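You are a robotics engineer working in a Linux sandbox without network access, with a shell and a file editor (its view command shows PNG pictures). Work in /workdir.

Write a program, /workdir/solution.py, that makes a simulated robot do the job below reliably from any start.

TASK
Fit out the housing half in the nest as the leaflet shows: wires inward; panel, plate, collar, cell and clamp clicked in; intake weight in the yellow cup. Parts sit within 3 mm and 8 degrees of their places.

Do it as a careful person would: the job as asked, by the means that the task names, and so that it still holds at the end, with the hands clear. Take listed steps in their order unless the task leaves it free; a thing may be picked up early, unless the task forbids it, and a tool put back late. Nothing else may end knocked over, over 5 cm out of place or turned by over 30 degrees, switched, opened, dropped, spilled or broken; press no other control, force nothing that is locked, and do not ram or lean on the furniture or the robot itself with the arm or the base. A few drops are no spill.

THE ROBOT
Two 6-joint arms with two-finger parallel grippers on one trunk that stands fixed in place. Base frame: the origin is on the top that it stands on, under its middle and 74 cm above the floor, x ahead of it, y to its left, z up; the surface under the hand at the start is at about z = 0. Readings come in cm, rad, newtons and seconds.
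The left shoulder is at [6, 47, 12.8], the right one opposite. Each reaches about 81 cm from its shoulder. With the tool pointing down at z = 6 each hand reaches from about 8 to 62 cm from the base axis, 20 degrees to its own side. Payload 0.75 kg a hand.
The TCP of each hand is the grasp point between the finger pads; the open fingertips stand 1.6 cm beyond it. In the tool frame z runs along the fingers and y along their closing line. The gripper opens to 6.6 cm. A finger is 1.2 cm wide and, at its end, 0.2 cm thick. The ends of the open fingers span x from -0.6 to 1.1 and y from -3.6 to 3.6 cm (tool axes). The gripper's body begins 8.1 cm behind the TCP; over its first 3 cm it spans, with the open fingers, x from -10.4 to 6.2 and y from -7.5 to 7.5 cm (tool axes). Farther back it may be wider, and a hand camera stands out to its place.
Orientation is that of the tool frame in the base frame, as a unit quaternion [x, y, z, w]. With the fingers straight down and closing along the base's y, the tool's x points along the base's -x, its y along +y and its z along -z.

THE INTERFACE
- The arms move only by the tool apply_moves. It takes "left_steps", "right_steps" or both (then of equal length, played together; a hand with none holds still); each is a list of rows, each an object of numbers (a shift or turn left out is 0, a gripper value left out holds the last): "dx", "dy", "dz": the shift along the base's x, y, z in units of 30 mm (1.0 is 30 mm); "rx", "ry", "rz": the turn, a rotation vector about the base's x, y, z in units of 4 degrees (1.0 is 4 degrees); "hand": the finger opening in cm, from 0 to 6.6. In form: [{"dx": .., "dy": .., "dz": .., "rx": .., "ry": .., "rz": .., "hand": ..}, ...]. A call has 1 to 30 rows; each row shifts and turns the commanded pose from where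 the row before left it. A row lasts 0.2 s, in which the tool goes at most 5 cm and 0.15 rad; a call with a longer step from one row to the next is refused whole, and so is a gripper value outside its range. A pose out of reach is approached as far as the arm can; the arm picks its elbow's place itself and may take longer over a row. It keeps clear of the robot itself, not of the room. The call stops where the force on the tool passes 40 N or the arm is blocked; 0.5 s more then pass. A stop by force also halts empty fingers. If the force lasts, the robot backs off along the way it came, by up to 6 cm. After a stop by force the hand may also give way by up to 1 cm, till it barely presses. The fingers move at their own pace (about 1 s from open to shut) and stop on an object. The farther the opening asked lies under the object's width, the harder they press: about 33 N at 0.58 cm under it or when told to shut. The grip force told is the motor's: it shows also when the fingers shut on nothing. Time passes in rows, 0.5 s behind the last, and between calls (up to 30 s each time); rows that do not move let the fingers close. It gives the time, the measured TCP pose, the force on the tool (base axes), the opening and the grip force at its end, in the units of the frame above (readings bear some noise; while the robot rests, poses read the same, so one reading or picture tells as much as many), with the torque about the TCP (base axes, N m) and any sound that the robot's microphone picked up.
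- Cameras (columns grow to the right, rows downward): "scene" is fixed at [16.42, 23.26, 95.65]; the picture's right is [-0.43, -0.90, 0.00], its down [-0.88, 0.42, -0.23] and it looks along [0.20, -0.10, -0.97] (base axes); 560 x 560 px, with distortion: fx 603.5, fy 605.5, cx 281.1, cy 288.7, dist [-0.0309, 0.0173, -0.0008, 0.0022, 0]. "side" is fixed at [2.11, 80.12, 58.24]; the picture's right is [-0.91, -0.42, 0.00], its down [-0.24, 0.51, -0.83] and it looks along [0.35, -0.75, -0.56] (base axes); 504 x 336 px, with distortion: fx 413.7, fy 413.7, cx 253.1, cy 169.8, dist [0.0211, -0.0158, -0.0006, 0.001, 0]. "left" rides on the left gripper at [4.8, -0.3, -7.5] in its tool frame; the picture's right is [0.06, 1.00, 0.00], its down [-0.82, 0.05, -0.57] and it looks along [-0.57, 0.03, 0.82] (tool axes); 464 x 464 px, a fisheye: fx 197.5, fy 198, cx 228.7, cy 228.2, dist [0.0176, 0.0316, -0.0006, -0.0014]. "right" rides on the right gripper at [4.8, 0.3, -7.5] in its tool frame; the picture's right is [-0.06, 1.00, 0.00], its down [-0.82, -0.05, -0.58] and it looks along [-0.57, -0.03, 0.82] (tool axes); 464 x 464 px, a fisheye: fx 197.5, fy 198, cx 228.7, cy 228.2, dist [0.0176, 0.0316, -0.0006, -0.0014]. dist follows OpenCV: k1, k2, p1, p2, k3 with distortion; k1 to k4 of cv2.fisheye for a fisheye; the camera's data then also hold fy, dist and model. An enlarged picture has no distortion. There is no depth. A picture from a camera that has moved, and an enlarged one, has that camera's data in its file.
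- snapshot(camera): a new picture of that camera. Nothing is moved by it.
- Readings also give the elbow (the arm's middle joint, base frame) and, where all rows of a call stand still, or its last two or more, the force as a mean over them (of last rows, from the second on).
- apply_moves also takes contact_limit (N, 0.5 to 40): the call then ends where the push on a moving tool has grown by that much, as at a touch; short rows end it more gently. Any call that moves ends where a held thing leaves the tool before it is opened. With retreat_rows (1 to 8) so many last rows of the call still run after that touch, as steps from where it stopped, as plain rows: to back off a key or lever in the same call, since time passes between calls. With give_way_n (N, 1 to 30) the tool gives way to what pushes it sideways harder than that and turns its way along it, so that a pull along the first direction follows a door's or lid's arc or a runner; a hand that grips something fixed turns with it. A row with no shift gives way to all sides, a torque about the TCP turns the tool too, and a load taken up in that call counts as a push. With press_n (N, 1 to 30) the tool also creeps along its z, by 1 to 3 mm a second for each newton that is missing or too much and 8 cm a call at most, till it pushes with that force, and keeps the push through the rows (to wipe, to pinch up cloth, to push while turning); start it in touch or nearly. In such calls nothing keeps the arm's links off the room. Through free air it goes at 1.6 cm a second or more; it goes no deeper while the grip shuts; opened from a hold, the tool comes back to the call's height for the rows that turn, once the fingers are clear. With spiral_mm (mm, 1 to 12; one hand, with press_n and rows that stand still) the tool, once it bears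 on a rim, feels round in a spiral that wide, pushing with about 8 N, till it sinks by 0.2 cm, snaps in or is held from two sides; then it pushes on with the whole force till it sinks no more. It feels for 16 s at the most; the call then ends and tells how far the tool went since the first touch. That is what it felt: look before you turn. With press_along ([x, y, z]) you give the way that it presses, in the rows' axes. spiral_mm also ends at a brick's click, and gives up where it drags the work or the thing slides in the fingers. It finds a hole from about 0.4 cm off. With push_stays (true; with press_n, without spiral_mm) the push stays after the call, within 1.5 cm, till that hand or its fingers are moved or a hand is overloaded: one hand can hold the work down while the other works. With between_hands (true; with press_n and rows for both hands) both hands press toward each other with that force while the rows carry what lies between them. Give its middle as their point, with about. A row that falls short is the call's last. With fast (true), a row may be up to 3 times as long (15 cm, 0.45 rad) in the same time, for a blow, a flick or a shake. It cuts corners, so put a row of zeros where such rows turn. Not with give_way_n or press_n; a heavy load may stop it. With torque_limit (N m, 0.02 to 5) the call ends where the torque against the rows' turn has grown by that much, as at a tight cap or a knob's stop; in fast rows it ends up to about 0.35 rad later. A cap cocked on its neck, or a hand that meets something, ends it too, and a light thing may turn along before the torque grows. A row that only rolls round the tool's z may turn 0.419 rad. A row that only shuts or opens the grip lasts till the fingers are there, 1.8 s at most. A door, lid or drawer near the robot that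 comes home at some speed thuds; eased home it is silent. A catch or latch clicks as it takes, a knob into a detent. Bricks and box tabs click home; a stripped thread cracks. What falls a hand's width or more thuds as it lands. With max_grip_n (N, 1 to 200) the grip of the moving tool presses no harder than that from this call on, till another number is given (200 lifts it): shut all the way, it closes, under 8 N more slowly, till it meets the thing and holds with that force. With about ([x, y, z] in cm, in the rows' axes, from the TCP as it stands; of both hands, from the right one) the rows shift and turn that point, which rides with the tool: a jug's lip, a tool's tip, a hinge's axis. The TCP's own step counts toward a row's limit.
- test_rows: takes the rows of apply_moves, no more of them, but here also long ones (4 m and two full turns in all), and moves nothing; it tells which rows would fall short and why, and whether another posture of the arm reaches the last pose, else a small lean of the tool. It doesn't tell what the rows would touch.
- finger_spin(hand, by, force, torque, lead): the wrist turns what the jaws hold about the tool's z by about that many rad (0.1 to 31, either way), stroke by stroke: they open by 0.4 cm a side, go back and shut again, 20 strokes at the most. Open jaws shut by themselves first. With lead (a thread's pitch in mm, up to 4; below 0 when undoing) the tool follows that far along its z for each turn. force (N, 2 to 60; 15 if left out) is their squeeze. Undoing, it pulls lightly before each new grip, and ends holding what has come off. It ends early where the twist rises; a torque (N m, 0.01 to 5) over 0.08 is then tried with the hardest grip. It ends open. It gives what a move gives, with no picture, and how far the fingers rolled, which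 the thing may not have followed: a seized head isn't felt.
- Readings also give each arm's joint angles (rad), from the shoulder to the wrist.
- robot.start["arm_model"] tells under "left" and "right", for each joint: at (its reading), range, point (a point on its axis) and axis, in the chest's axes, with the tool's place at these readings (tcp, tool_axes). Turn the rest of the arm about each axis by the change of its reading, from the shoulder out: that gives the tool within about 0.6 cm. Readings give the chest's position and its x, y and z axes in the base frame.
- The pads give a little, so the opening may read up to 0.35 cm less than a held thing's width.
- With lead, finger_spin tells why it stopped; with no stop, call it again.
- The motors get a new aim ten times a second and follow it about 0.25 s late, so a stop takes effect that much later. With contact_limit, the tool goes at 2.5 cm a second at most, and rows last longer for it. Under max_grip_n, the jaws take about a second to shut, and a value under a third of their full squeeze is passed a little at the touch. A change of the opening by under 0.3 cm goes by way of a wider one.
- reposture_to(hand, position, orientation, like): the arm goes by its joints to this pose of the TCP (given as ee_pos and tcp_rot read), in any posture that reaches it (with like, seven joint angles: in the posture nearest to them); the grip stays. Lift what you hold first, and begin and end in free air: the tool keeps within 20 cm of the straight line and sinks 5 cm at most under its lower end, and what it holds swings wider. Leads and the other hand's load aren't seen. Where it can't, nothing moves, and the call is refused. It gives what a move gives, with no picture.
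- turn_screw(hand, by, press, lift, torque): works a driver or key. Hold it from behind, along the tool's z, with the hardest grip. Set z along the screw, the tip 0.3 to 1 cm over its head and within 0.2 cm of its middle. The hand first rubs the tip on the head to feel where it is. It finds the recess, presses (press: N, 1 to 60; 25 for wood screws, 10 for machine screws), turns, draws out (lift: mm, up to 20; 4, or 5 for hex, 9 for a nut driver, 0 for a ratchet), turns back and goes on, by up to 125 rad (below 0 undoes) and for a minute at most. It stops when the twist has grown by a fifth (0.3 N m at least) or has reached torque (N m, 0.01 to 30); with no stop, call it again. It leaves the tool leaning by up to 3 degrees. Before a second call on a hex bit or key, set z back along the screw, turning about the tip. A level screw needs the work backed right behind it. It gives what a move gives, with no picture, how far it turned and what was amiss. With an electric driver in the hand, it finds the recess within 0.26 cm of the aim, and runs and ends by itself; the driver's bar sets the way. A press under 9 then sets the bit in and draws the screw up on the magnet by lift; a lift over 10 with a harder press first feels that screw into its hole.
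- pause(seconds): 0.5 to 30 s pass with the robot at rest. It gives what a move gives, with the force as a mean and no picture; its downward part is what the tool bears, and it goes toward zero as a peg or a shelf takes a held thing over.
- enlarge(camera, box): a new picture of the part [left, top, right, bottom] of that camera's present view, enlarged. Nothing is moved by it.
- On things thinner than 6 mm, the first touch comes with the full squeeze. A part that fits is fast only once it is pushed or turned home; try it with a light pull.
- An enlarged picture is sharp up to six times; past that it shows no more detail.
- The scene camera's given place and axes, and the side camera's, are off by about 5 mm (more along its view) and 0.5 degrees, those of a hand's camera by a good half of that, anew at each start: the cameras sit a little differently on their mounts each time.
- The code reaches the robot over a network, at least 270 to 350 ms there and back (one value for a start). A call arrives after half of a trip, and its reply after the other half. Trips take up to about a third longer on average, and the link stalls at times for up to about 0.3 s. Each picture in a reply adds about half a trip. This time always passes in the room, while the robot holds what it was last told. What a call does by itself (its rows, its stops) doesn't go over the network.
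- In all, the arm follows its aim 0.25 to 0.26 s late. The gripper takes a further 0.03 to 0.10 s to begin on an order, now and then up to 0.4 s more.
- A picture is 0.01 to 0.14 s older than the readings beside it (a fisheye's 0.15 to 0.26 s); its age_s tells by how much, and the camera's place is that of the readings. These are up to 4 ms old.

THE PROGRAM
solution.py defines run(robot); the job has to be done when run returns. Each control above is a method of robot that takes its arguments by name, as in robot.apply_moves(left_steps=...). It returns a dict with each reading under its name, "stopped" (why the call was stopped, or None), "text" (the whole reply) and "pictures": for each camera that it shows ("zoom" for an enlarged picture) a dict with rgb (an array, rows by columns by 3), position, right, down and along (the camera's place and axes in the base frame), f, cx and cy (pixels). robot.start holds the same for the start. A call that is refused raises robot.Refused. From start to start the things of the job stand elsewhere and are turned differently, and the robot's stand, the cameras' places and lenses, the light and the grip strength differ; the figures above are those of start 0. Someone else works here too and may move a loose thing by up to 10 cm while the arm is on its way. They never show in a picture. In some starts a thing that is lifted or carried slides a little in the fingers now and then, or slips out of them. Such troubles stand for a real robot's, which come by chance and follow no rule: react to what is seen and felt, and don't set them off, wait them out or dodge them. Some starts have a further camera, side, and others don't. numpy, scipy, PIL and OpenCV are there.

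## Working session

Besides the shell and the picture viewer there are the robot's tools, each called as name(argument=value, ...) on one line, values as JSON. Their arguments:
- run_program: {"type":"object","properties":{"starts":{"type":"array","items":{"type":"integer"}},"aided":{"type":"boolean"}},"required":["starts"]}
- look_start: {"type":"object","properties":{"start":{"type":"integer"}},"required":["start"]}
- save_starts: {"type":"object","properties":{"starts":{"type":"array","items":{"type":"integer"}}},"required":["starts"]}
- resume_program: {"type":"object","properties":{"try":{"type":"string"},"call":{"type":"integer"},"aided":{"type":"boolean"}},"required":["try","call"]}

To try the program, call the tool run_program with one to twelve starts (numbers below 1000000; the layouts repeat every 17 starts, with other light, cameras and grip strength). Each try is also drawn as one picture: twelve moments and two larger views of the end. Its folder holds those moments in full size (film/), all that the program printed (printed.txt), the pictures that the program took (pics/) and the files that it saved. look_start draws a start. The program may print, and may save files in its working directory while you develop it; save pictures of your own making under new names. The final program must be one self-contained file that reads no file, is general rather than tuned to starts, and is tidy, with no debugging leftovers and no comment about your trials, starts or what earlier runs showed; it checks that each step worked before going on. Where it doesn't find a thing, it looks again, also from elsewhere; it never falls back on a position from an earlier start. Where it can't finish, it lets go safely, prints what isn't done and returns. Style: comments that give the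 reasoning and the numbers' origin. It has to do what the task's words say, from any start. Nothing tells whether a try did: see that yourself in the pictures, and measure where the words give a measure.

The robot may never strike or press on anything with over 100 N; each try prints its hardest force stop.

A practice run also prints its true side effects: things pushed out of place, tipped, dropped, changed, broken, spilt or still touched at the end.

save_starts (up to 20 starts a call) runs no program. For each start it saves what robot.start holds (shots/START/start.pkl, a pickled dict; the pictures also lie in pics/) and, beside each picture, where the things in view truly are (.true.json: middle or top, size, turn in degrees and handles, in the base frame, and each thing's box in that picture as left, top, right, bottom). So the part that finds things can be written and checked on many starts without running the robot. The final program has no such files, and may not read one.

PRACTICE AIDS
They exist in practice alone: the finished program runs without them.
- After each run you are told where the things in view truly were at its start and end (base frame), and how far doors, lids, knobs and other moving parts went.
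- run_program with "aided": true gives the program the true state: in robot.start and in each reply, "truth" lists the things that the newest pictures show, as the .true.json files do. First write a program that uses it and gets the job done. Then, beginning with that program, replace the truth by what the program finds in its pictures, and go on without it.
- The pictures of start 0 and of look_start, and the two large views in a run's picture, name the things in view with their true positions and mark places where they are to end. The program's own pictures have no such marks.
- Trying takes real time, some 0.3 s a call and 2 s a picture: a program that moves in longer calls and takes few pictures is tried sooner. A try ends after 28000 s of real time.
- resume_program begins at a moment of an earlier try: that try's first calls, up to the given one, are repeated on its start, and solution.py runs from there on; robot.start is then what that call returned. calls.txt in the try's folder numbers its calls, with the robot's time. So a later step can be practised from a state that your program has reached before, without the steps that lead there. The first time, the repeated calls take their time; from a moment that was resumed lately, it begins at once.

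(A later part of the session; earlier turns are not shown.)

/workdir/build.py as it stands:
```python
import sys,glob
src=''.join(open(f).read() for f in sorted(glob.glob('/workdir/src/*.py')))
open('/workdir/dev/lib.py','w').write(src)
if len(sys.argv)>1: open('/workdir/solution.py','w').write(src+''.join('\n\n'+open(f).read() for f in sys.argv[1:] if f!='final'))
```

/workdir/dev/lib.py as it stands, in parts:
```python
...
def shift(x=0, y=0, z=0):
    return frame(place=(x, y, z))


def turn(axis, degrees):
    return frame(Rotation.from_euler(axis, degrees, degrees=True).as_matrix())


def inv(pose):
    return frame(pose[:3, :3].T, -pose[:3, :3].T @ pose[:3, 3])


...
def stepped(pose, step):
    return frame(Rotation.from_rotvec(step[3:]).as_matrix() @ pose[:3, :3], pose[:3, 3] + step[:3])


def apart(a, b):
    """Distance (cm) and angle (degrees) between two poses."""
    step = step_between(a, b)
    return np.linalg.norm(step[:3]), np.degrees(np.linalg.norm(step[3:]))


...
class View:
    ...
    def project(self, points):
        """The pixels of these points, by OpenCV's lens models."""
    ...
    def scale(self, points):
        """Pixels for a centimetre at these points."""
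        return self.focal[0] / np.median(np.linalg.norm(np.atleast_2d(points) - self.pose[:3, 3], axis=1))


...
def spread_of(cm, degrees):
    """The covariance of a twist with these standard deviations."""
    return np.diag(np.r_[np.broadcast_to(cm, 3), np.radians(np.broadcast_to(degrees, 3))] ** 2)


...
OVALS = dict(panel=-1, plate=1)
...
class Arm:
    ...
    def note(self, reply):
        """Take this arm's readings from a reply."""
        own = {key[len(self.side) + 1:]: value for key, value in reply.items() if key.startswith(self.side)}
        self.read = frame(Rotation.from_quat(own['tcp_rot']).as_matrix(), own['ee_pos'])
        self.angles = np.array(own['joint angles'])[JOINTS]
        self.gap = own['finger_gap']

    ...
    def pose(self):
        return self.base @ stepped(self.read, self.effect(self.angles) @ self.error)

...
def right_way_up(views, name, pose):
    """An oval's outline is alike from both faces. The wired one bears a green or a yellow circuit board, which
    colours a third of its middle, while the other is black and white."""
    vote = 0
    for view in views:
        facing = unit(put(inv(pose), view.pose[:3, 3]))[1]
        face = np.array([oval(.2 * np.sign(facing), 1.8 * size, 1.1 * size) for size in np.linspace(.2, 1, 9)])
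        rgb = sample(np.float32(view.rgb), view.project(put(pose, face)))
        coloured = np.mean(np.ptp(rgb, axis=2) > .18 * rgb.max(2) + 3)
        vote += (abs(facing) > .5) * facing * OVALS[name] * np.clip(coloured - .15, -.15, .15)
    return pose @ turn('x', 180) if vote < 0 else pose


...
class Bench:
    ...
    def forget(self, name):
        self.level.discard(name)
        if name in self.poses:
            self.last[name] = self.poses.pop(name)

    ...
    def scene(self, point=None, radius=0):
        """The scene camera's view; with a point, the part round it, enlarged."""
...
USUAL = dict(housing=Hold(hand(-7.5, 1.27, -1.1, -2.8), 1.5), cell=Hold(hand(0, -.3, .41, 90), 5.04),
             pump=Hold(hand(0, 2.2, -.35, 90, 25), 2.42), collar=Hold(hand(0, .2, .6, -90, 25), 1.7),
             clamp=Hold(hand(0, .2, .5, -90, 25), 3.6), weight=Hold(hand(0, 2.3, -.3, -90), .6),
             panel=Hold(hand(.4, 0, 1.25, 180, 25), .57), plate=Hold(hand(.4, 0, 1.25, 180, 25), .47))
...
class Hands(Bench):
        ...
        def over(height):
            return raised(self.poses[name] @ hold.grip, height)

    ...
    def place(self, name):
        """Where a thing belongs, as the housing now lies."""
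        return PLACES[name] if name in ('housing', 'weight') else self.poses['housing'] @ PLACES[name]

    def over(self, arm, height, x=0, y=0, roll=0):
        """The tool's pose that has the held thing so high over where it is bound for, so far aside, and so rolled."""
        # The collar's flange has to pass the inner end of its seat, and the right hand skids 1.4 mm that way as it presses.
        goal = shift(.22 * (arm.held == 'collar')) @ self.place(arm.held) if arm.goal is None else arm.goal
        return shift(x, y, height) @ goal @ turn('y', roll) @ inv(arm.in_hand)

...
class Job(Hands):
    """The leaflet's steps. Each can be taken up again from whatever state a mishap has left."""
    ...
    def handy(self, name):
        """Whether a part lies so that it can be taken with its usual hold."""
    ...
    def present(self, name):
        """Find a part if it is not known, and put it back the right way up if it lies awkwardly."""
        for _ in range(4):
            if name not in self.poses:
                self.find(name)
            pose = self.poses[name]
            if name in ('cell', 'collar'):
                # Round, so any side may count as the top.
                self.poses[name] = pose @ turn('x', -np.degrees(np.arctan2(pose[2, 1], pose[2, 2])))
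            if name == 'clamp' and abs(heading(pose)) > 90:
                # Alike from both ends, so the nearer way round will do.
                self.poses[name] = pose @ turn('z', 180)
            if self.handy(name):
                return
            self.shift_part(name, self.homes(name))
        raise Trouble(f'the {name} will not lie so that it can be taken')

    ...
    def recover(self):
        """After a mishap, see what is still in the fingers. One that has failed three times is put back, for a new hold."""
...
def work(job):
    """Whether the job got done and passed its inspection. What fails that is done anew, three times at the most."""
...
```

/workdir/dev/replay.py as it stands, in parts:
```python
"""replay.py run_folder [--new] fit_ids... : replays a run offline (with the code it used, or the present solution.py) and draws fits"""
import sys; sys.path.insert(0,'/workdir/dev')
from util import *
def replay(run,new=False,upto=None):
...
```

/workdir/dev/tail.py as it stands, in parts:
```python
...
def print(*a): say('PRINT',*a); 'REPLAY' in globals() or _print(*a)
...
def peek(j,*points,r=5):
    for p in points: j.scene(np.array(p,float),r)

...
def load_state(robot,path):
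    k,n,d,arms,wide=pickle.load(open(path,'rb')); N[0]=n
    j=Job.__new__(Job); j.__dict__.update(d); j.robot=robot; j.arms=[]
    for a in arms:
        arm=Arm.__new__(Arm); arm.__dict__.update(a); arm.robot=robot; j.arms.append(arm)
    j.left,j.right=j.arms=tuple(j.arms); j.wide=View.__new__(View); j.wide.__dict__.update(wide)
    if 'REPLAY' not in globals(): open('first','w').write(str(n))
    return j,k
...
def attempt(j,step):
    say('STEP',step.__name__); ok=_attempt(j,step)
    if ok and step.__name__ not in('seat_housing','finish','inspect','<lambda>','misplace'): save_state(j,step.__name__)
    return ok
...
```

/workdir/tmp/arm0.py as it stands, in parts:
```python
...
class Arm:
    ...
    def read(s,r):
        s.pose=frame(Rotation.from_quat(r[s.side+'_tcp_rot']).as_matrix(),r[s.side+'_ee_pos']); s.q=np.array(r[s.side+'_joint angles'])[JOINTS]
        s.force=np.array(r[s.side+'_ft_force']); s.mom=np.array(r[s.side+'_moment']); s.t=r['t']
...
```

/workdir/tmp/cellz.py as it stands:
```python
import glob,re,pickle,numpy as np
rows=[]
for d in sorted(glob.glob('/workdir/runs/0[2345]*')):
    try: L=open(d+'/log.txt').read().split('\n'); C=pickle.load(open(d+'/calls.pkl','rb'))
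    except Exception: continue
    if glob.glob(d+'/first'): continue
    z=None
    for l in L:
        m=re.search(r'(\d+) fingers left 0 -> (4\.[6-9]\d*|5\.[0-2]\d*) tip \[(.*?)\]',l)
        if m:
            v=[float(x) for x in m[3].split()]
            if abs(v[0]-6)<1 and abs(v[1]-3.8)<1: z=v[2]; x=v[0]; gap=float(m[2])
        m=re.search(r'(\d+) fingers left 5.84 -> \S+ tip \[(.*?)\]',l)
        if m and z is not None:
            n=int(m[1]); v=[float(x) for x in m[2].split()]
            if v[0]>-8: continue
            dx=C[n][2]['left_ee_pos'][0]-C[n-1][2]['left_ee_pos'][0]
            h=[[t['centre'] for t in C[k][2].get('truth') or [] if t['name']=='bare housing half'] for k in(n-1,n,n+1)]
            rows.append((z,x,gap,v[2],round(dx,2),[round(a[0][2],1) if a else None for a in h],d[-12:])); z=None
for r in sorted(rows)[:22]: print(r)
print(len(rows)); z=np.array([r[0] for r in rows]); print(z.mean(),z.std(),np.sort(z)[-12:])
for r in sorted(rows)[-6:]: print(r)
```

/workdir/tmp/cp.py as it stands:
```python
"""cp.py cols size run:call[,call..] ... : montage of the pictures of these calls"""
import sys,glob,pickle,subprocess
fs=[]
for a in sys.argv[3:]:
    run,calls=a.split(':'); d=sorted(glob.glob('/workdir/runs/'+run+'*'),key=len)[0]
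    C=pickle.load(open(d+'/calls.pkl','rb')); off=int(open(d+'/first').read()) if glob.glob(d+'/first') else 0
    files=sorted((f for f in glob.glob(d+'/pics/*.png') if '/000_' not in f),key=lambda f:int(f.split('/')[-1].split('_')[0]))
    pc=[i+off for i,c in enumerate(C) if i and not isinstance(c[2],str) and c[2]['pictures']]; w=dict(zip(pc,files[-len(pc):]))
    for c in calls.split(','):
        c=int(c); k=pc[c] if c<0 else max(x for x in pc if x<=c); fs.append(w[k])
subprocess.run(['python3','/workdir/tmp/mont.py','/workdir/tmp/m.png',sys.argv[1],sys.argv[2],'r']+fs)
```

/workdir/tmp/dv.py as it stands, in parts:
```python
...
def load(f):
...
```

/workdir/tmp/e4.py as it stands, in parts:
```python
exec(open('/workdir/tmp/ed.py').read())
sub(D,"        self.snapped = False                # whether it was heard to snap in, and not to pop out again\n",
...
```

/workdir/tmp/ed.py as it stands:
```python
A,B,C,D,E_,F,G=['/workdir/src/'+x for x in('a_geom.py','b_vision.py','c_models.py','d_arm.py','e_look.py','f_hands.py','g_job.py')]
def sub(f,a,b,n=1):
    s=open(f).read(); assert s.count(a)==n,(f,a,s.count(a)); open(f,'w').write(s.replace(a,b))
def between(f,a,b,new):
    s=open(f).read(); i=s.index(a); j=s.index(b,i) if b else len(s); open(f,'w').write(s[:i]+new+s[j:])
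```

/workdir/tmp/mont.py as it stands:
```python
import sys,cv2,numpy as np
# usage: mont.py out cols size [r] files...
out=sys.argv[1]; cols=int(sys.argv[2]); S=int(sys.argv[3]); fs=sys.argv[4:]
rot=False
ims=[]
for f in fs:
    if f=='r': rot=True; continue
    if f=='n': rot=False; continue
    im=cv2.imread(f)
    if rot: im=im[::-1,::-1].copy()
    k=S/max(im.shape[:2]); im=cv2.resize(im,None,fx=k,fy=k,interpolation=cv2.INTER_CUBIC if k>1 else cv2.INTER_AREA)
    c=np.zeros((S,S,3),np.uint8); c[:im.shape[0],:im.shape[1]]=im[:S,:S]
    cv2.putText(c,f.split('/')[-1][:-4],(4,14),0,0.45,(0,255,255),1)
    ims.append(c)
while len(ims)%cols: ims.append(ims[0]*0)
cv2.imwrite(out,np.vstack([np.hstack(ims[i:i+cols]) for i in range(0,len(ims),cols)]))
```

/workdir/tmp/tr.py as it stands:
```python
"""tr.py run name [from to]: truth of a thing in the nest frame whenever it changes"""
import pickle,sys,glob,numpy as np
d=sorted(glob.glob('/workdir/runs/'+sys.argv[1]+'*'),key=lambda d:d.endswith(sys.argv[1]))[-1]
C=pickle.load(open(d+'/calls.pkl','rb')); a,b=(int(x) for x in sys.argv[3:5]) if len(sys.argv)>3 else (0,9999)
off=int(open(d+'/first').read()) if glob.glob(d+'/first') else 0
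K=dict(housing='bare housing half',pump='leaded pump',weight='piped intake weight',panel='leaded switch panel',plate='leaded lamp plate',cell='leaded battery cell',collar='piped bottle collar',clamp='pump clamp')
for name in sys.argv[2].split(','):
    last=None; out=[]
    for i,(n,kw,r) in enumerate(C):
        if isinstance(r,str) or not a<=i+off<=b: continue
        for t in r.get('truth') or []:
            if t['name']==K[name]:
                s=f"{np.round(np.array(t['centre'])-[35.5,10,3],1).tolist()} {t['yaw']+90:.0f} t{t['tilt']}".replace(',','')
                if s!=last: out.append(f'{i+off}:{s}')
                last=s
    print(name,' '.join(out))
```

```bash
cd /workdir && python3 tmp/tr.py 045_start235 panel 160 530;  awk '$1>=183 && $1<=225' runs/045_start235/log.txt | grep "panel" | sed 's/  */ /g; s/housing [0-9.]*\/[0-9]* \[[^]]*\] | //; s/ | nest.*//' | awk '{c[$1]++; if(c[$1]<=5) print}' | cut -c1-100; python3 tmp/cp.py 3 440 045_start235:190,191,195,199,206,210
```

```text
panel 160:[11.0 9.4 0.0] -3 t5 178:[10.8 9.5 2.3] -3 t4 179:[-2.5 11.2 7.5] 1 t5 183:[-0.1 9.3 0.2] 2 t7 221:[-0.1 9.4 0.2] 2 t7 222:[-0.1 9.3 0.2] 2 t7 480:[-0.1 9.4 0.2] 2 t7 481:[-0.1 9.5 0.4] 3 t9 482:[-0.2 9.6 2.2] 3 t9 483:[7.8 14.7 1.2] 12 t89 484:[7.6 14.8 -0.6] 49 t89 487:[7.4 14.4 -1.0] -68 t89 488:[7.4 14.4 -1.0] -68 t90 490:[7.4 14.5 -2.2] -86 t90 491:[7.4 14.5 -2.3] -83 t90 492:[7.4 14.4 -2.3] -84 t90 493:[7.6 14.4 -2.6] 215 t90 494:[7.6 14.4 -2.6] 187 t90 512:[7.6 14.4 -2.6] 182 t90 515:[7.6 14.4 -2.6] 201 t90 516:[7.4 14.4 -2.5] 238 t90 517:[7.4 14.5 2.1] 78 t90 518:[7.7 14.0 -2.1] 178 t107
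183 PRINT seat_panel: stopped in row 30 (left hand): the held thing left the tool; the commanded pos
199 fit 108 v3 panel 0.63/188 [ 0.29 9.71 0.27 1.35 14.29 1.16]
199 fit 109 v3 panel 0.62/199 [ -0.33 9.69 0.17 1.23 -16.21 1.25]
199 fit 110 v3 panel 0.59/188 [0.17 9.68 0.33 0.68 2.23 1.62]
199 fit 111 v3 panel 0.41/149 [ 0.3 8.63 0.5 -43.06 0.12 0.89]
199 fit 112 v3 panel 0.37/134 [ -0.22 8.86 0.56 -31.12 -2.22 2.07]
210 fit 120 v3 panel 0.60/187 [ -0.47 9.69 0.3 1.32 -12.84 1.4 ]
210 fit 121 v3 panel 0.71/215 [-0.25 9.7 0.33 1.31 -3.09 1.35]
210 fit 122 v3 panel 0.48/175 [ -0.98 8.55 0.39 -44.25 -11.09 6.43]
210 fit 123 v3 panel 0.51/174 [-0.57 9.67 1.06 1.54 13.68 1.94]
210 fit 124 v3 panel 0.38/132 [ -0.95 8.55 0.13 -44.62 -22.47 5.16]
214 fit 137 v2 panel 0.66/132 [ -0.2 9.56 0.37 179.92 -1.72 0.73]
217 fit 144 v2 panel 0.66/131 [ -0.18 9.48 0.38 177.55 -1.13 1.83]
220 fit 151 v2 panel 0.80/180 [ -0.18 9.42 0.38 174.11 -0.9 1.51]
224 PRINT seat_panel: the fingers missed the panel
```

View /workdir/tmp/m.png

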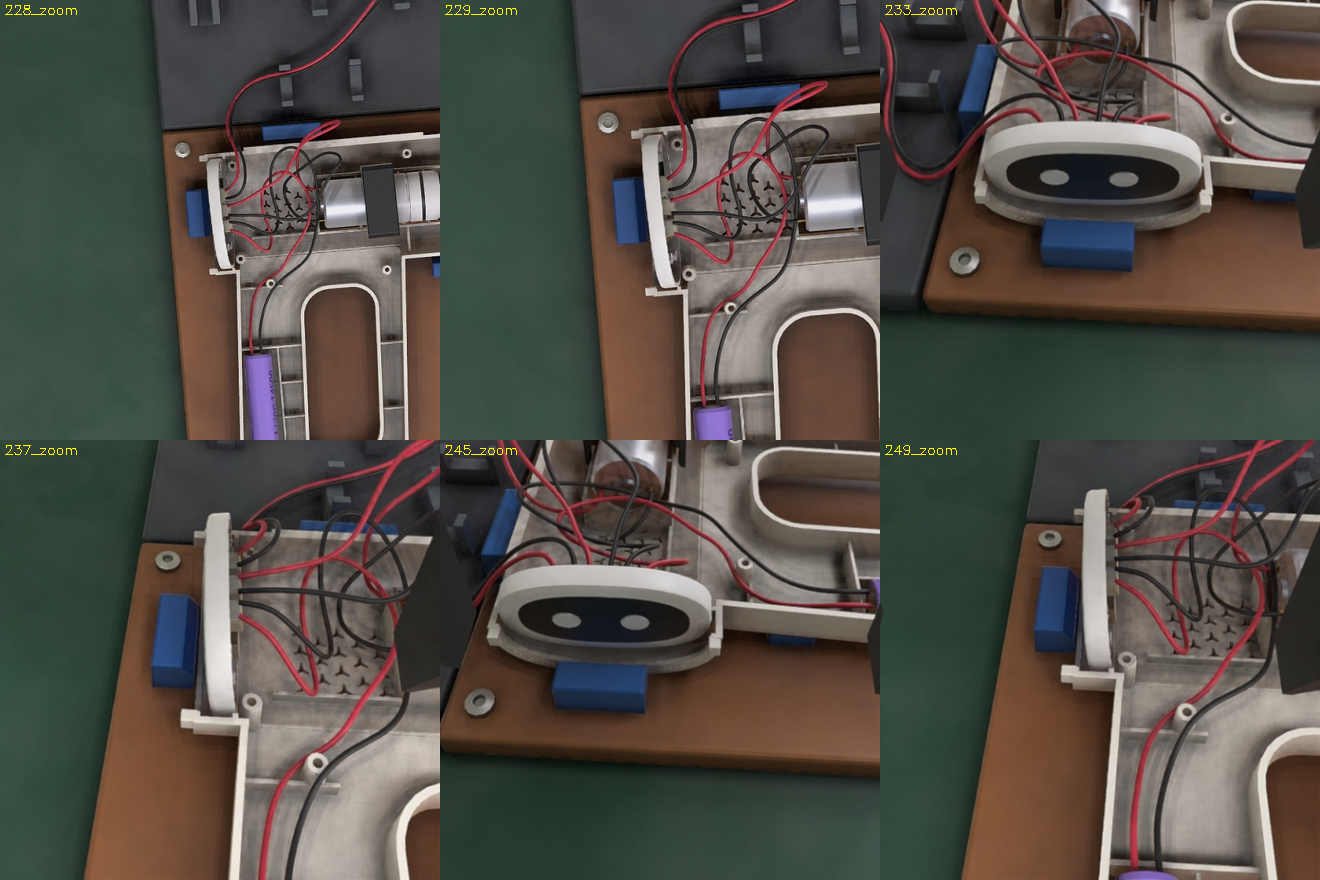

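```bash
cd /workdir && cat > tmp/face.py <<'EOF'
"""samples of both faces of the ovals from all hand pictures in which one is near and faces the camera"""
import sys; sys.path.insert(0,'/workdir/dev')
from replay import *
run=sys.argv[1]; g=replay(run,False,int(sys.argv[2])); out=[]; seen=set()
for n,name,views,poses in g['FITS'][::-1]:
    for v in views:
        for o in('panel','plate'):
            if o in poses and (id(v.rgb),o) not in seen:
                seen.add((id(v.rgb),o)); pose=poses[o]
                if pose[2,2]<-.9: pose=pose@g['turn']('x',180)
                f=g['unit'](g['put'](g['inv'](pose),v.pose[:3,3]))[1]
                face=np.array([g['oval'](.2*np.sign(f),1.8*s,1.1*s) for s in np.linspace(.2,1,9)]); uv=v.project(g['put'](pose,face))
                if abs(f)>.5 and uv.min()>0 and uv.max()<v.rgb.shape[0] and v.scale(pose[:3,3])>11:
                    lo,hi=uv.reshape(-1,2).min(0).astype(int),uv.reshape(-1,2).max(0).astype(int)+1
                    out.append((run[-12:],n,o,f*g['OVALS'][o],g['sample'](np.float32(v.rgb),uv),cv2.resize(v.rgb[lo[1]:hi[1],lo[0]:hi[0]],(96,64))))
pickle.dump(out,open(f'/workdir/tmp/face_{run[-12:]}.pkl','wb')); print(run,len(out))
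EOF
(for r in 045_start235:420 044_start213:420 044_start215:150; do timeout 500 python3 tmp/face.py /workdir/runs/${r%:*} ${r#*:}; done) & (for r in 045_start232:200 044_start221:150 045_start224:70 045_start225:70 045_start226:70 045_start227:70 045_start228:70 045_start229:70 045_start230:70 045_start231:70; do timeout 200 python3 tmp/face.py /workdir/runs/${r%:*} ${r#*:}; done); wait
```

```text
/workdir/runs/045_start232 6
/workdir/runs/045_start235 14
/workdir/runs/044_start221 9
/workdir/runs/045_start224 4
/workdir/runs/045_start225 2
/workdir/runs/045_start226 4
/workdir/runs/045_start227 4
/workdir/runs/044_start213 9
/workdir/runs/045_start228 4
/workdir/runs/045_start229 4
/workdir/runs/044_start215 9
/workdir/runs/045_start230 4
/workdir/runs/045_start231 4
```

```bash
cd /workdir && cat > tmp/face2.py <<'EOF'
import pickle,glob,numpy as np,cv2
S=[s for f in sorted(glob.glob('/workdir/tmp/face_*.pkl')) for s in pickle.load(open(f,'rb'))]
S.sort(key=lambda s:(s[2],s[3]>0)); ims=[]
for run,n,o,f,rgb,im in S:
    r,g,b=rgb.transpose(2,0,1)
    old=np.mean(np.ptp(rgb,axis=2)>.18*rgb.max(2)+3); new=np.mean((g-b>.12*g+4)&(g>.8*r))
    im=cv2.resize(im,(128,86)); im=np.vstack([im,np.zeros((14,128,3),np.uint8)]); cv2.putText(im,f'{o[:2]}{f:+.1f} {old:.2f} {new:.2f}',(0,97),0,.38,(255,255,0),1); ims.append(im)
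ims+=[ims[0]*0]*(-len(ims)%11)
cv2.imwrite('/workdir/tmp/m.png',np.vstack([np.hstack(ims[i:i+11]) for i in range(0,len(ims),11)])[:,:,::-1])
EOF
python3 tmp/face2.py
```

```text
(no output)
```

View /workdir/tmp/m.png

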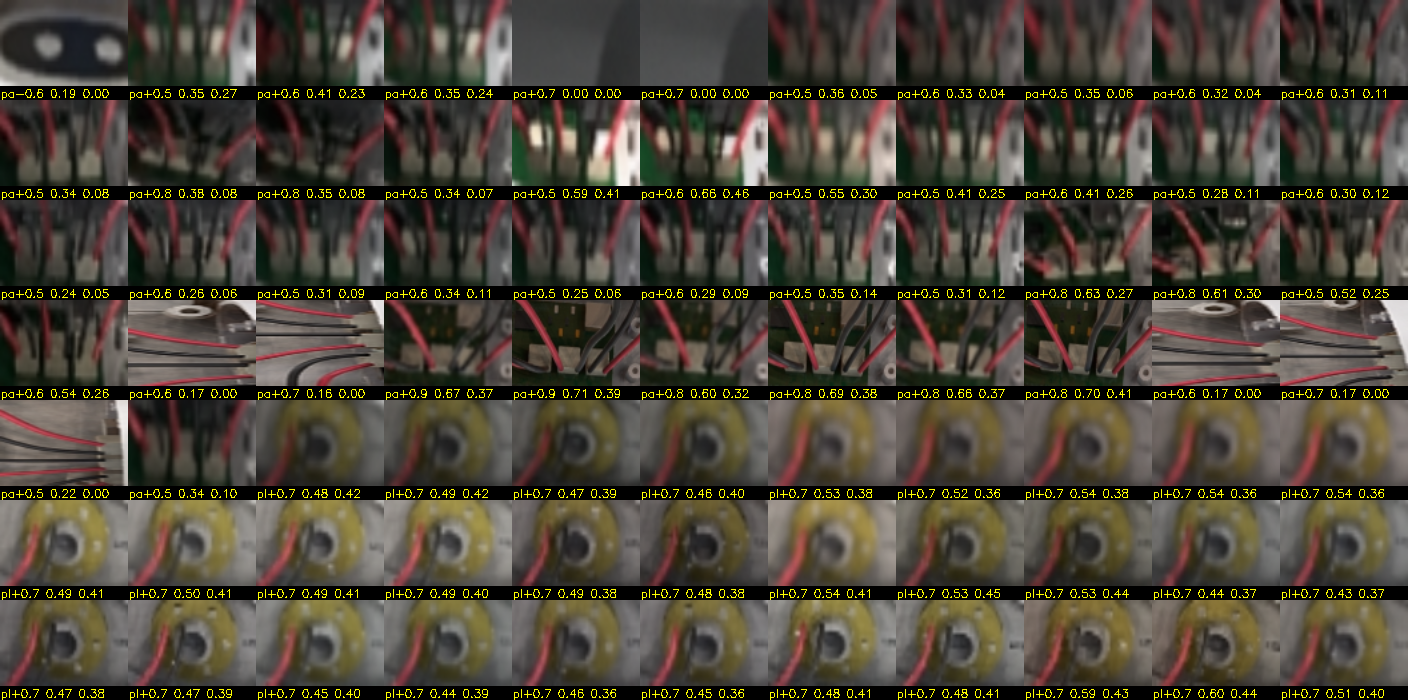

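```bash
cd /workdir && cat > tmp/face3.py <<'EOF'
import pickle,glob,numpy as np,cv2
S=[s for f in sorted(glob.glob('/workdir/tmp/face_*.pkl')) for s in pickle.load(open(f,'rb'))]
for o in('panel','plate'):
  for sg in(-1,1):
    print(o,sg,np.sort([np.mean((np.ptp(c,axis=2)>.18*c.max(2)+3)&(c.argmax(2)<2)) for _,_,n,f,c,_ in S if n==o and f*sg>0]).round(2))
EOF
python3 tmp/face3.py; cat > tmp/e.py <<'EOF'
exec(open('/workdir/tmp/ed.py').read())
sub(E_,'''    colours a third of its middle, while the other is black and white."""''','''    colours a third of its middle, while the other is white or blue-black. One that still stands has not turned over."""''')
sub(E_,"coloured = np.mean(np.ptp(rgb, axis=2) > .18 * rgb.max(2) + 3)","coloured = np.mean((np.ptp(rgb, axis=2) > .18 * rgb.max(2) + 3) & (rgb.argmax(2) != 2))")
sub(E_,"return pose @ turn('x', 180) if vote < 0 else pose","return pose @ turn('x', 180) if vote < 0 and pose[2, 2] < .8 else pose")
sub(G,"""            if self.handy(name):
                return
""","""            if name in OVALS and (np.array(apart(pose, self.place(name))) < [.8, 20]).all():
                # It has dropped into its slot, which hides its lower half but squares it up.
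                self.poses[name] = shift(z=.3) @ self.place(name)
            if self.handy(name):
                return
""")
EOF
python3 tmp/e.py; ls runs/045_start235/*.pkl; cat > tmp/main.py <<'EOF'
def main(robot):
    j,k=load_state(robot,'/workdir/runs/045_start235/state_167.pkl'); N[0]=183
    a=j.left; a.note(robot.start); a.aim=stepped(a.read,a.sag); a.held,a.width,a.goal='panel',.57,None
    a.gripped=a.in_hand=inv(USUAL['panel'].grip); j.forget('panel'); a.doubt[6:,6:]+=spread_of(.4,.8)
    j.again=1; j.recover()
    j.undone=['panel','plate']; Job.begin=lambda j:None
    print(work(j)); attempt(j,Job.finish); j.scene(); peek(j,(-2,-9,0),(0,5,0),r=8)
EOF
python3 build.py dev/tail.py tmp/main.py; sed -n '180,188p' runs/045_start235/calls.txt | cut -c1-100; grep -n "left the tool" runs/045_start235/calls.txt | cut -c1-120; python3 - <<'EOF'
import pickle
C=pickle.load(open('/workdir/runs/045_start235/calls.pkl','rb')); print([(i,C[i][2].get('t')) for i in (182,183,184)])
EOF
```

```text
panel -1 [0.]
panel 1 [0.   0.   0.16 0.17 0.17 0.17 0.22 0.24 0.25 0.26 0.28 0.29 0.3  0.31
 0.31 0.31 0.32 0.33 0.34 0.34 0.34 0.34 0.35 0.35 0.35 0.35 0.35 0.36
 0.38 0.41 0.41 0.41 0.52 0.54 0.55 0.59 0.6  0.61 0.63 0.66 0.66 0.67
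 0.69 0.7  0.71]
plate -1 []
plate 1 [0.43 0.44 0.44 0.45 0.45 0.46 0.46 0.47 0.47 0.47 0.48 0.48 0.48 0.48
 0.49 0.49 0.49 0.49 0.49 0.5  0.51 0.52 0.53 0.53 0.53 0.54 0.54 0.54
 0.54 0.59 0.6 ]
runs/045_start235/calls.pkl
runs/045_start235/plan_148.pkl
runs/045_start235/plan_210.pkl
runs/045_start235/plan_262.pkl
runs/045_start235/plan_297.pkl
runs/045_start235/plan_367.pkl
runs/045_start235/plan_402.pkl
runs/045_start235/plan_437.pkl
runs/045_start235/plan_472.pkl
runs/045_start235/plan_507.pkl
runs/045_start235/state_100.pkl
runs/045_start235/state_128.pkl
runs/045_start235/state_167.pkl
runs/045_start235/state_19.pkl
runs/045_start235/state_55.pkl
runs/045_start235/state_89.pkl
180 504.6 s apply_moves
181 504.9 s snapshot
182 506.1 s enlarge
183 513.5 s apply_moves
184 514.8 s apply_moves
185 516.3 s apply_moves
186 518.2 s apply_moves
187 519.7 s apply_moves
188 524.4 s apply_moves
[(182, None), (183, 513.5), (184, 514.8)]
```

resume_program(try="045_start235", call=183, aided=true)

```text
start 235: the program ran to its end; ended at 728 s after 84 calls; force stops 0; side effects: none; picture: runs/046_start235/film.png
truly, at the start (base frame, cm): bare housing half middle [28.9, 38.4, 0.8], turned -103.0 degrees; leaded pump middle [46.7, 9.7, 3.0], turned -90.0 degrees; piped intake weight middle [40.7, -3.6, 1.7], turned 90.0 degrees; leaded switch panel middle [46.7, 19.4, 3.0], turned -90.0 degrees; leaded lamp plate middle [46.7, 0.5, 3.0], turned -90.0 degrees; leaded battery cell middle [41.7, 13.8, 2.5], turned -180.0 degrees; piped bottle collar middle [44.3, 4.2, 3.0], turned -90.0 degrees; pump clamp middle [23.8, 33.2, 1.3], turned -104.0 degrees; crank case middle [35.5, -13.5, 3.6], turned -90.0 degrees; large motor middle [44.0,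 -13.5, 3.2], turned -90.0 degrees; short intake tube middle [41.2, 1.4, 2.0]; black motor wire middle [48.7, 16.5, 2.2]; diaphragm holder middle [27.0, -16.5, 0.7], turned -90.0 degrees; red cell wire middle [43.4, 12.2, 1.7]; black cell wire middle [43.6, 11.7, 1.7]; red motor wire middle [49.8, 16.6, 2.0]
truly, at the end (base frame, cm): bare housing half middle [29.5, 10.1, 2.0], turned -90.0 degrees; leaded pump middle [35.5, 9.8, 3.0], turned -90.0 degrees; piped intake weight middle [29.5, -3.6, 1.7], turned 89.0 degrees; leaded switch panel middle [35.4, 19.5, 3.0], turned -89.0 degrees; leaded lamp plate middle [35.5, 0.6, 3.0], turned -89.0 degrees; leaded battery cell middle [25.5, 18.3, 2.5], turned -89.0 degrees; piped bottle collar middle [33.1, 4.3, 3.0], turned -89.0 degrees; pump clamp middle [35.5, 11.4, 3.4], turned -89.0 degrees; diaphragm holder middle [27.0, -16.5, 0.7], turned -90.0 degrees; wobble plate middle [37.0, -21.5, 0.9], turned -90.0 degrees; crank case middle [35.5, -13.5, 3.6], turned -90.0 degrees; brass cam middle [45.0, -21.5, 0.6], turned -90.0 degrees; valve plate middle [44.5, -43.5, 0.6], turned -90.0 degrees; large motor middle [44.0, -13.5, 3.2], turned -90.0 degrees; short intake tube middle [30.0, 1.5, 2.0]
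faults []
True
```

```bash
cd /workdir && ./PL 046 panel 0 9999 400 | cut -c1-110 | head -30; echo; grep -E "STEP|PRINT" runs/045_start226/log.txt | tr '\n' ' '; ./PL 045_start226 weight 130 270 500 | grep -v "plan\|fingers" | cut -c1-80; ./PL 045_start234 plate 180 230 500 | cut -c1-500; python3 tmp/cellz.py | grep 045_
```

```text
184 fingers left 0 -> 0.0 tip [0.3 9.8 3.2 -0.2 25.2 -178.9]
185 fingers left 1.3 -> 1.4 tip [0.2 9.8 3.2 -0.2 25. -178.8]
215 panel 0.81/164 [0.0 9.6 0.2 -1.3 -0.0 1.7] n0.83
218 panel 0.81/166 [0.1 9.6 0.2 -1.4 -0.0 1.6] n0.81
220 fingers left 0 -> 0.4 tip [0.4 9.7 1.4 1.4 25.1 -177.8]
225 panel 0.95/62 [-2.5 11.3 7.0 -0.3 0.5 0.0] n0.83
229 panel 0.93/64 [-0.1 9.7 1.9 0.4 0.0 0.4] n0.86
232 panel 0.97/65 [-0.0 9.5 1. -0.0 0.1 0.4] n0.81
234 press 9 True off [0.1 -0.0 0.2]
235 fingers left 1.3 -> 1.4 tip [0.4 9.5 1.4 0.2 25.4 -178.9]
245 fingers left 0 -> 0.4 tip [11.6 -9.5 1.4 0.3 25.0 -177.1]
257 press 9 True off [-0.1 0.0 0.2]
258 fingers left 1.2 -> 1.3 tip [0.3 -9.4 1.7 0.0 25.0 -179.3]
264 faults []
264 True
panel 167:[-0.1 9.3 0.2] 2 t7 204:[-0.1 9.5 0.2] 2 t4 205:[-0.3 9.6 2.5] 1 t3 206:[-2.6 11.2 7.0] 0 t2 210:[-0

  0 STEP begin  19 STEP seat_housing  37 STEP seat_cell  57 STEP seat_housing  58 STEP seat_collar  97 STEP seat_pump 104 STEP seat_housing 105 STEP seat_clamp 117 PRINT seat_clamp: the clamp is not where it should be 159 STEP seat_housing 160 STEP seat_weight 228 PRINT seat_weight: the weight does not lie in its place 254 STEP seat_panel 278 STEP seat_plate 305 STEP inspect 310 PRINT faults [] 310 STEP finish 310 PRINT Done. 157 press 9 True off [-0.0 0.0 -0.0]
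163 weight 0.99/86 [-5.7 -14.1 -1.2 0. -0. 0.7] n0.94
167 weight 1.00/72 [-5.7 -14.0 -1.2 0. -0. 1.1] n0.93
170 weight 1.00/76 [-5.7 -14.0 -1.2 0. -0. 1.2] n0.93
173 weight 1.00/80 [-5.7 -14.0 -1.2 0. -0. 1.0] n0.92
181 weight 1.00/79 [-5.9 -14.1 0.0 0.1 0. 0.0] n0.91
186 weight 1.00/77 [-5.8 -14.2 -1.2 0. -0. 1.1] n0.91
189 weight 1.00/80 [-5.8 -14.2 -1.2 0. -0. 1.0] n0.92
195 weight 1.00/84 [-6.0 -14.1 -0.1 0.5 0.1 -0.1] n0.90
201 weight 0.99/75 [-5.7 -14.2 -1.2 0. -0. 1.0] n0.92
204 weight 1.00/80 [-5.7 -14.2 -1.2 0. -0. 1.0] n0.91
211 weight 1.00/84 [-6.0 -14.2 0.2 0.2 -0.1 -0.4] n0.90
216 weight 1.00/77 [-5.8 -14.2 -1.2 0. -0. 0.9] n0.92
219 weight 1.00/78 [-5.8 -14.2 -1.2 -0. -0. 1.0] n0.91
225 weight 1.00/84 [-5.9 -14.1 -0.2 0.3 0.1 -0.1] n0.90
228 seat_weight: the weight does not lie in its place
233 weight 1.00/88 [-5.8 -14.2 -1.2 0. 0. 0.4] n0.93
237 weight 1.00/75 [-5.8 -14.1 -1.2 0. -0. 0.8] n0.90
240 weight 1.00/80 [-5.8 -14.1 -1.2 0. -0. 0.7] n0.91
246 weight 1.00/84 [-6.0 -14.1 -0.2 0.3 0.2 -0.6] n0.90
254 weight 1.00/77 [-5.8 -14.1 -1.2 -0. -0. 0.7] n0.91
weight 130:[-5.8 -13.7 -1.3] 181 t1 157:[-5.7 -13.6 -1.3] 181 t0 158:[-5.8 -13.6
188 press 9 True off [0.0 0.1 0.1]
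189 fingers left 1.3 -> 1.3 tip [0.2 9.4 1.4 0.2 24.9 -178.9]
194 plate 0.99/183 [11.3 -9.5 0. 0.0 -0.0 2.3] n0.93
198 plate 0.99/184 [11.3 -9.5 0. 0.0 -0. 2.3] n0.85
200 fingers left 0 -> 0.3 tip [11.7 -9.5 1.4 0.3 25.1 -177.4]
204 plate 0.91/50 [0.3 -12.1 4.0 -0.2 -0.9 0.8] n0.91
207 plate 0.75/44 [0.3 -9.6 1.9 -0.0 0.0 0.3] n0.86
210 plate 0.82/49 [0.2 -9.6 1.1 -0.0 0.0 0.6] n0.88
219 press 9 False off [-0.0 -0.0 0.3]
220 press 14 False off [-0.0 -0.0 0.2]
221 press 9 False off [-0.2 -0.0 0.2]
222 press 9 False off [0.1 0.1 0.3]
222 seat_plate: the plate did not click in
223 fingers left 0 -> 0.3 tip [0.5 -9.5 1.8 0.1 33.2 -178.9]
227 plate 0.88/51 [0.1 -12.0 3.2 -0.0 0.1 0.0] n0.85
plate 180:[11.3 -9.5 0.0] 3 t5 187:[11.3 -9.5 0.0] 2 t5 200:[11.3 -9.6 0.0] 2 t6 201:[11.4 -9.6 3.2] 2 t5 202:[0.4 -12.1 4.0] 0 t4 205:[0.3 -9.6 1.9] 0 t5 208:[0.1 -9.6 1.0] 0 t5 211:[0.0 -9.8 0.6] 1 t6 212:[0.1 -9.6 0.3] 0 t4 213:[0.2 -9.7 0.6] 1 t5 214:[0.2 -9.6 0.5] 0 t5 215:[0.2 -9.6 0.6] 0 t5 216:[0.1 -9.7 0.8] 1 t5 217:[0.0 -9.6 0.4] 0 t5 218:[0.2 -9.8 0.6] 0 t4 219:[0.2 -9.7 0.3] 0 t2 220:[0.3 -9.8 0.3] 0 t1 221:[0.1 -9.7 0.3] 0 t2 222:[0.3 -9.7 0.3] 1 t3 223:[0.3 -9.7 0.4] 1 t3 224:[0.3 
(0.02, 5.96, 4.88, 0.1, -0.05, [2.0, 2.0, 2.0], '045_start227')
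```

```bash
cd /workdir && ls && wc -l src/*.py && cat tmp/main.py && cat build.py
```

```text
L
LL
PL
R
S
build.py
dev
pics
runs
shots
solution.py
src
src_v1
src_v2
src_v3
src_v4
src_v5
src_v6
src_v7
src_v8
src_v9
start0
tmp
    80 src/a_geom.py
   336 src/b_vision.py
   216 src/c_models.py
   295 src/d_arm.py
   347 src/e_look.py
   212 src/f_hands.py
   377 src/g_job.py
  1863 total
def main(robot):
    j,k=load_state(robot,'/workdir/runs/045_start235/state_167.pkl'); N[0]=183
    a=j.left; a.note(robot.start); a.aim=stepped(a.read,a.sag); a.held,a.width,a.goal='panel',.57,None
    a.gripped=a.in_hand=inv(USUAL['panel'].grip); j.forget('panel'); a.doubt[6:,6:]+=spread_of(.4,.8)
    j.again=1; j.recover()
    j.undone=['panel','plate']; Job.begin=lambda j:None
    print(work(j)); attempt(j,Job.finish); j.scene(); peek(j,(-2,-9,0),(0,5,0),r=8)
import sys,glob
src=''.join(open(f).read() for f in sorted(glob.glob('/workdir/src/*.py')))
open('/workdir/dev/lib.py','w').write(src)
if len(sys.argv)>1: open('/workdir/solution.py','w').write(src+''.join('\n\n'+open(f).read() for f in sys.argv[1:] if f!='final'))
```

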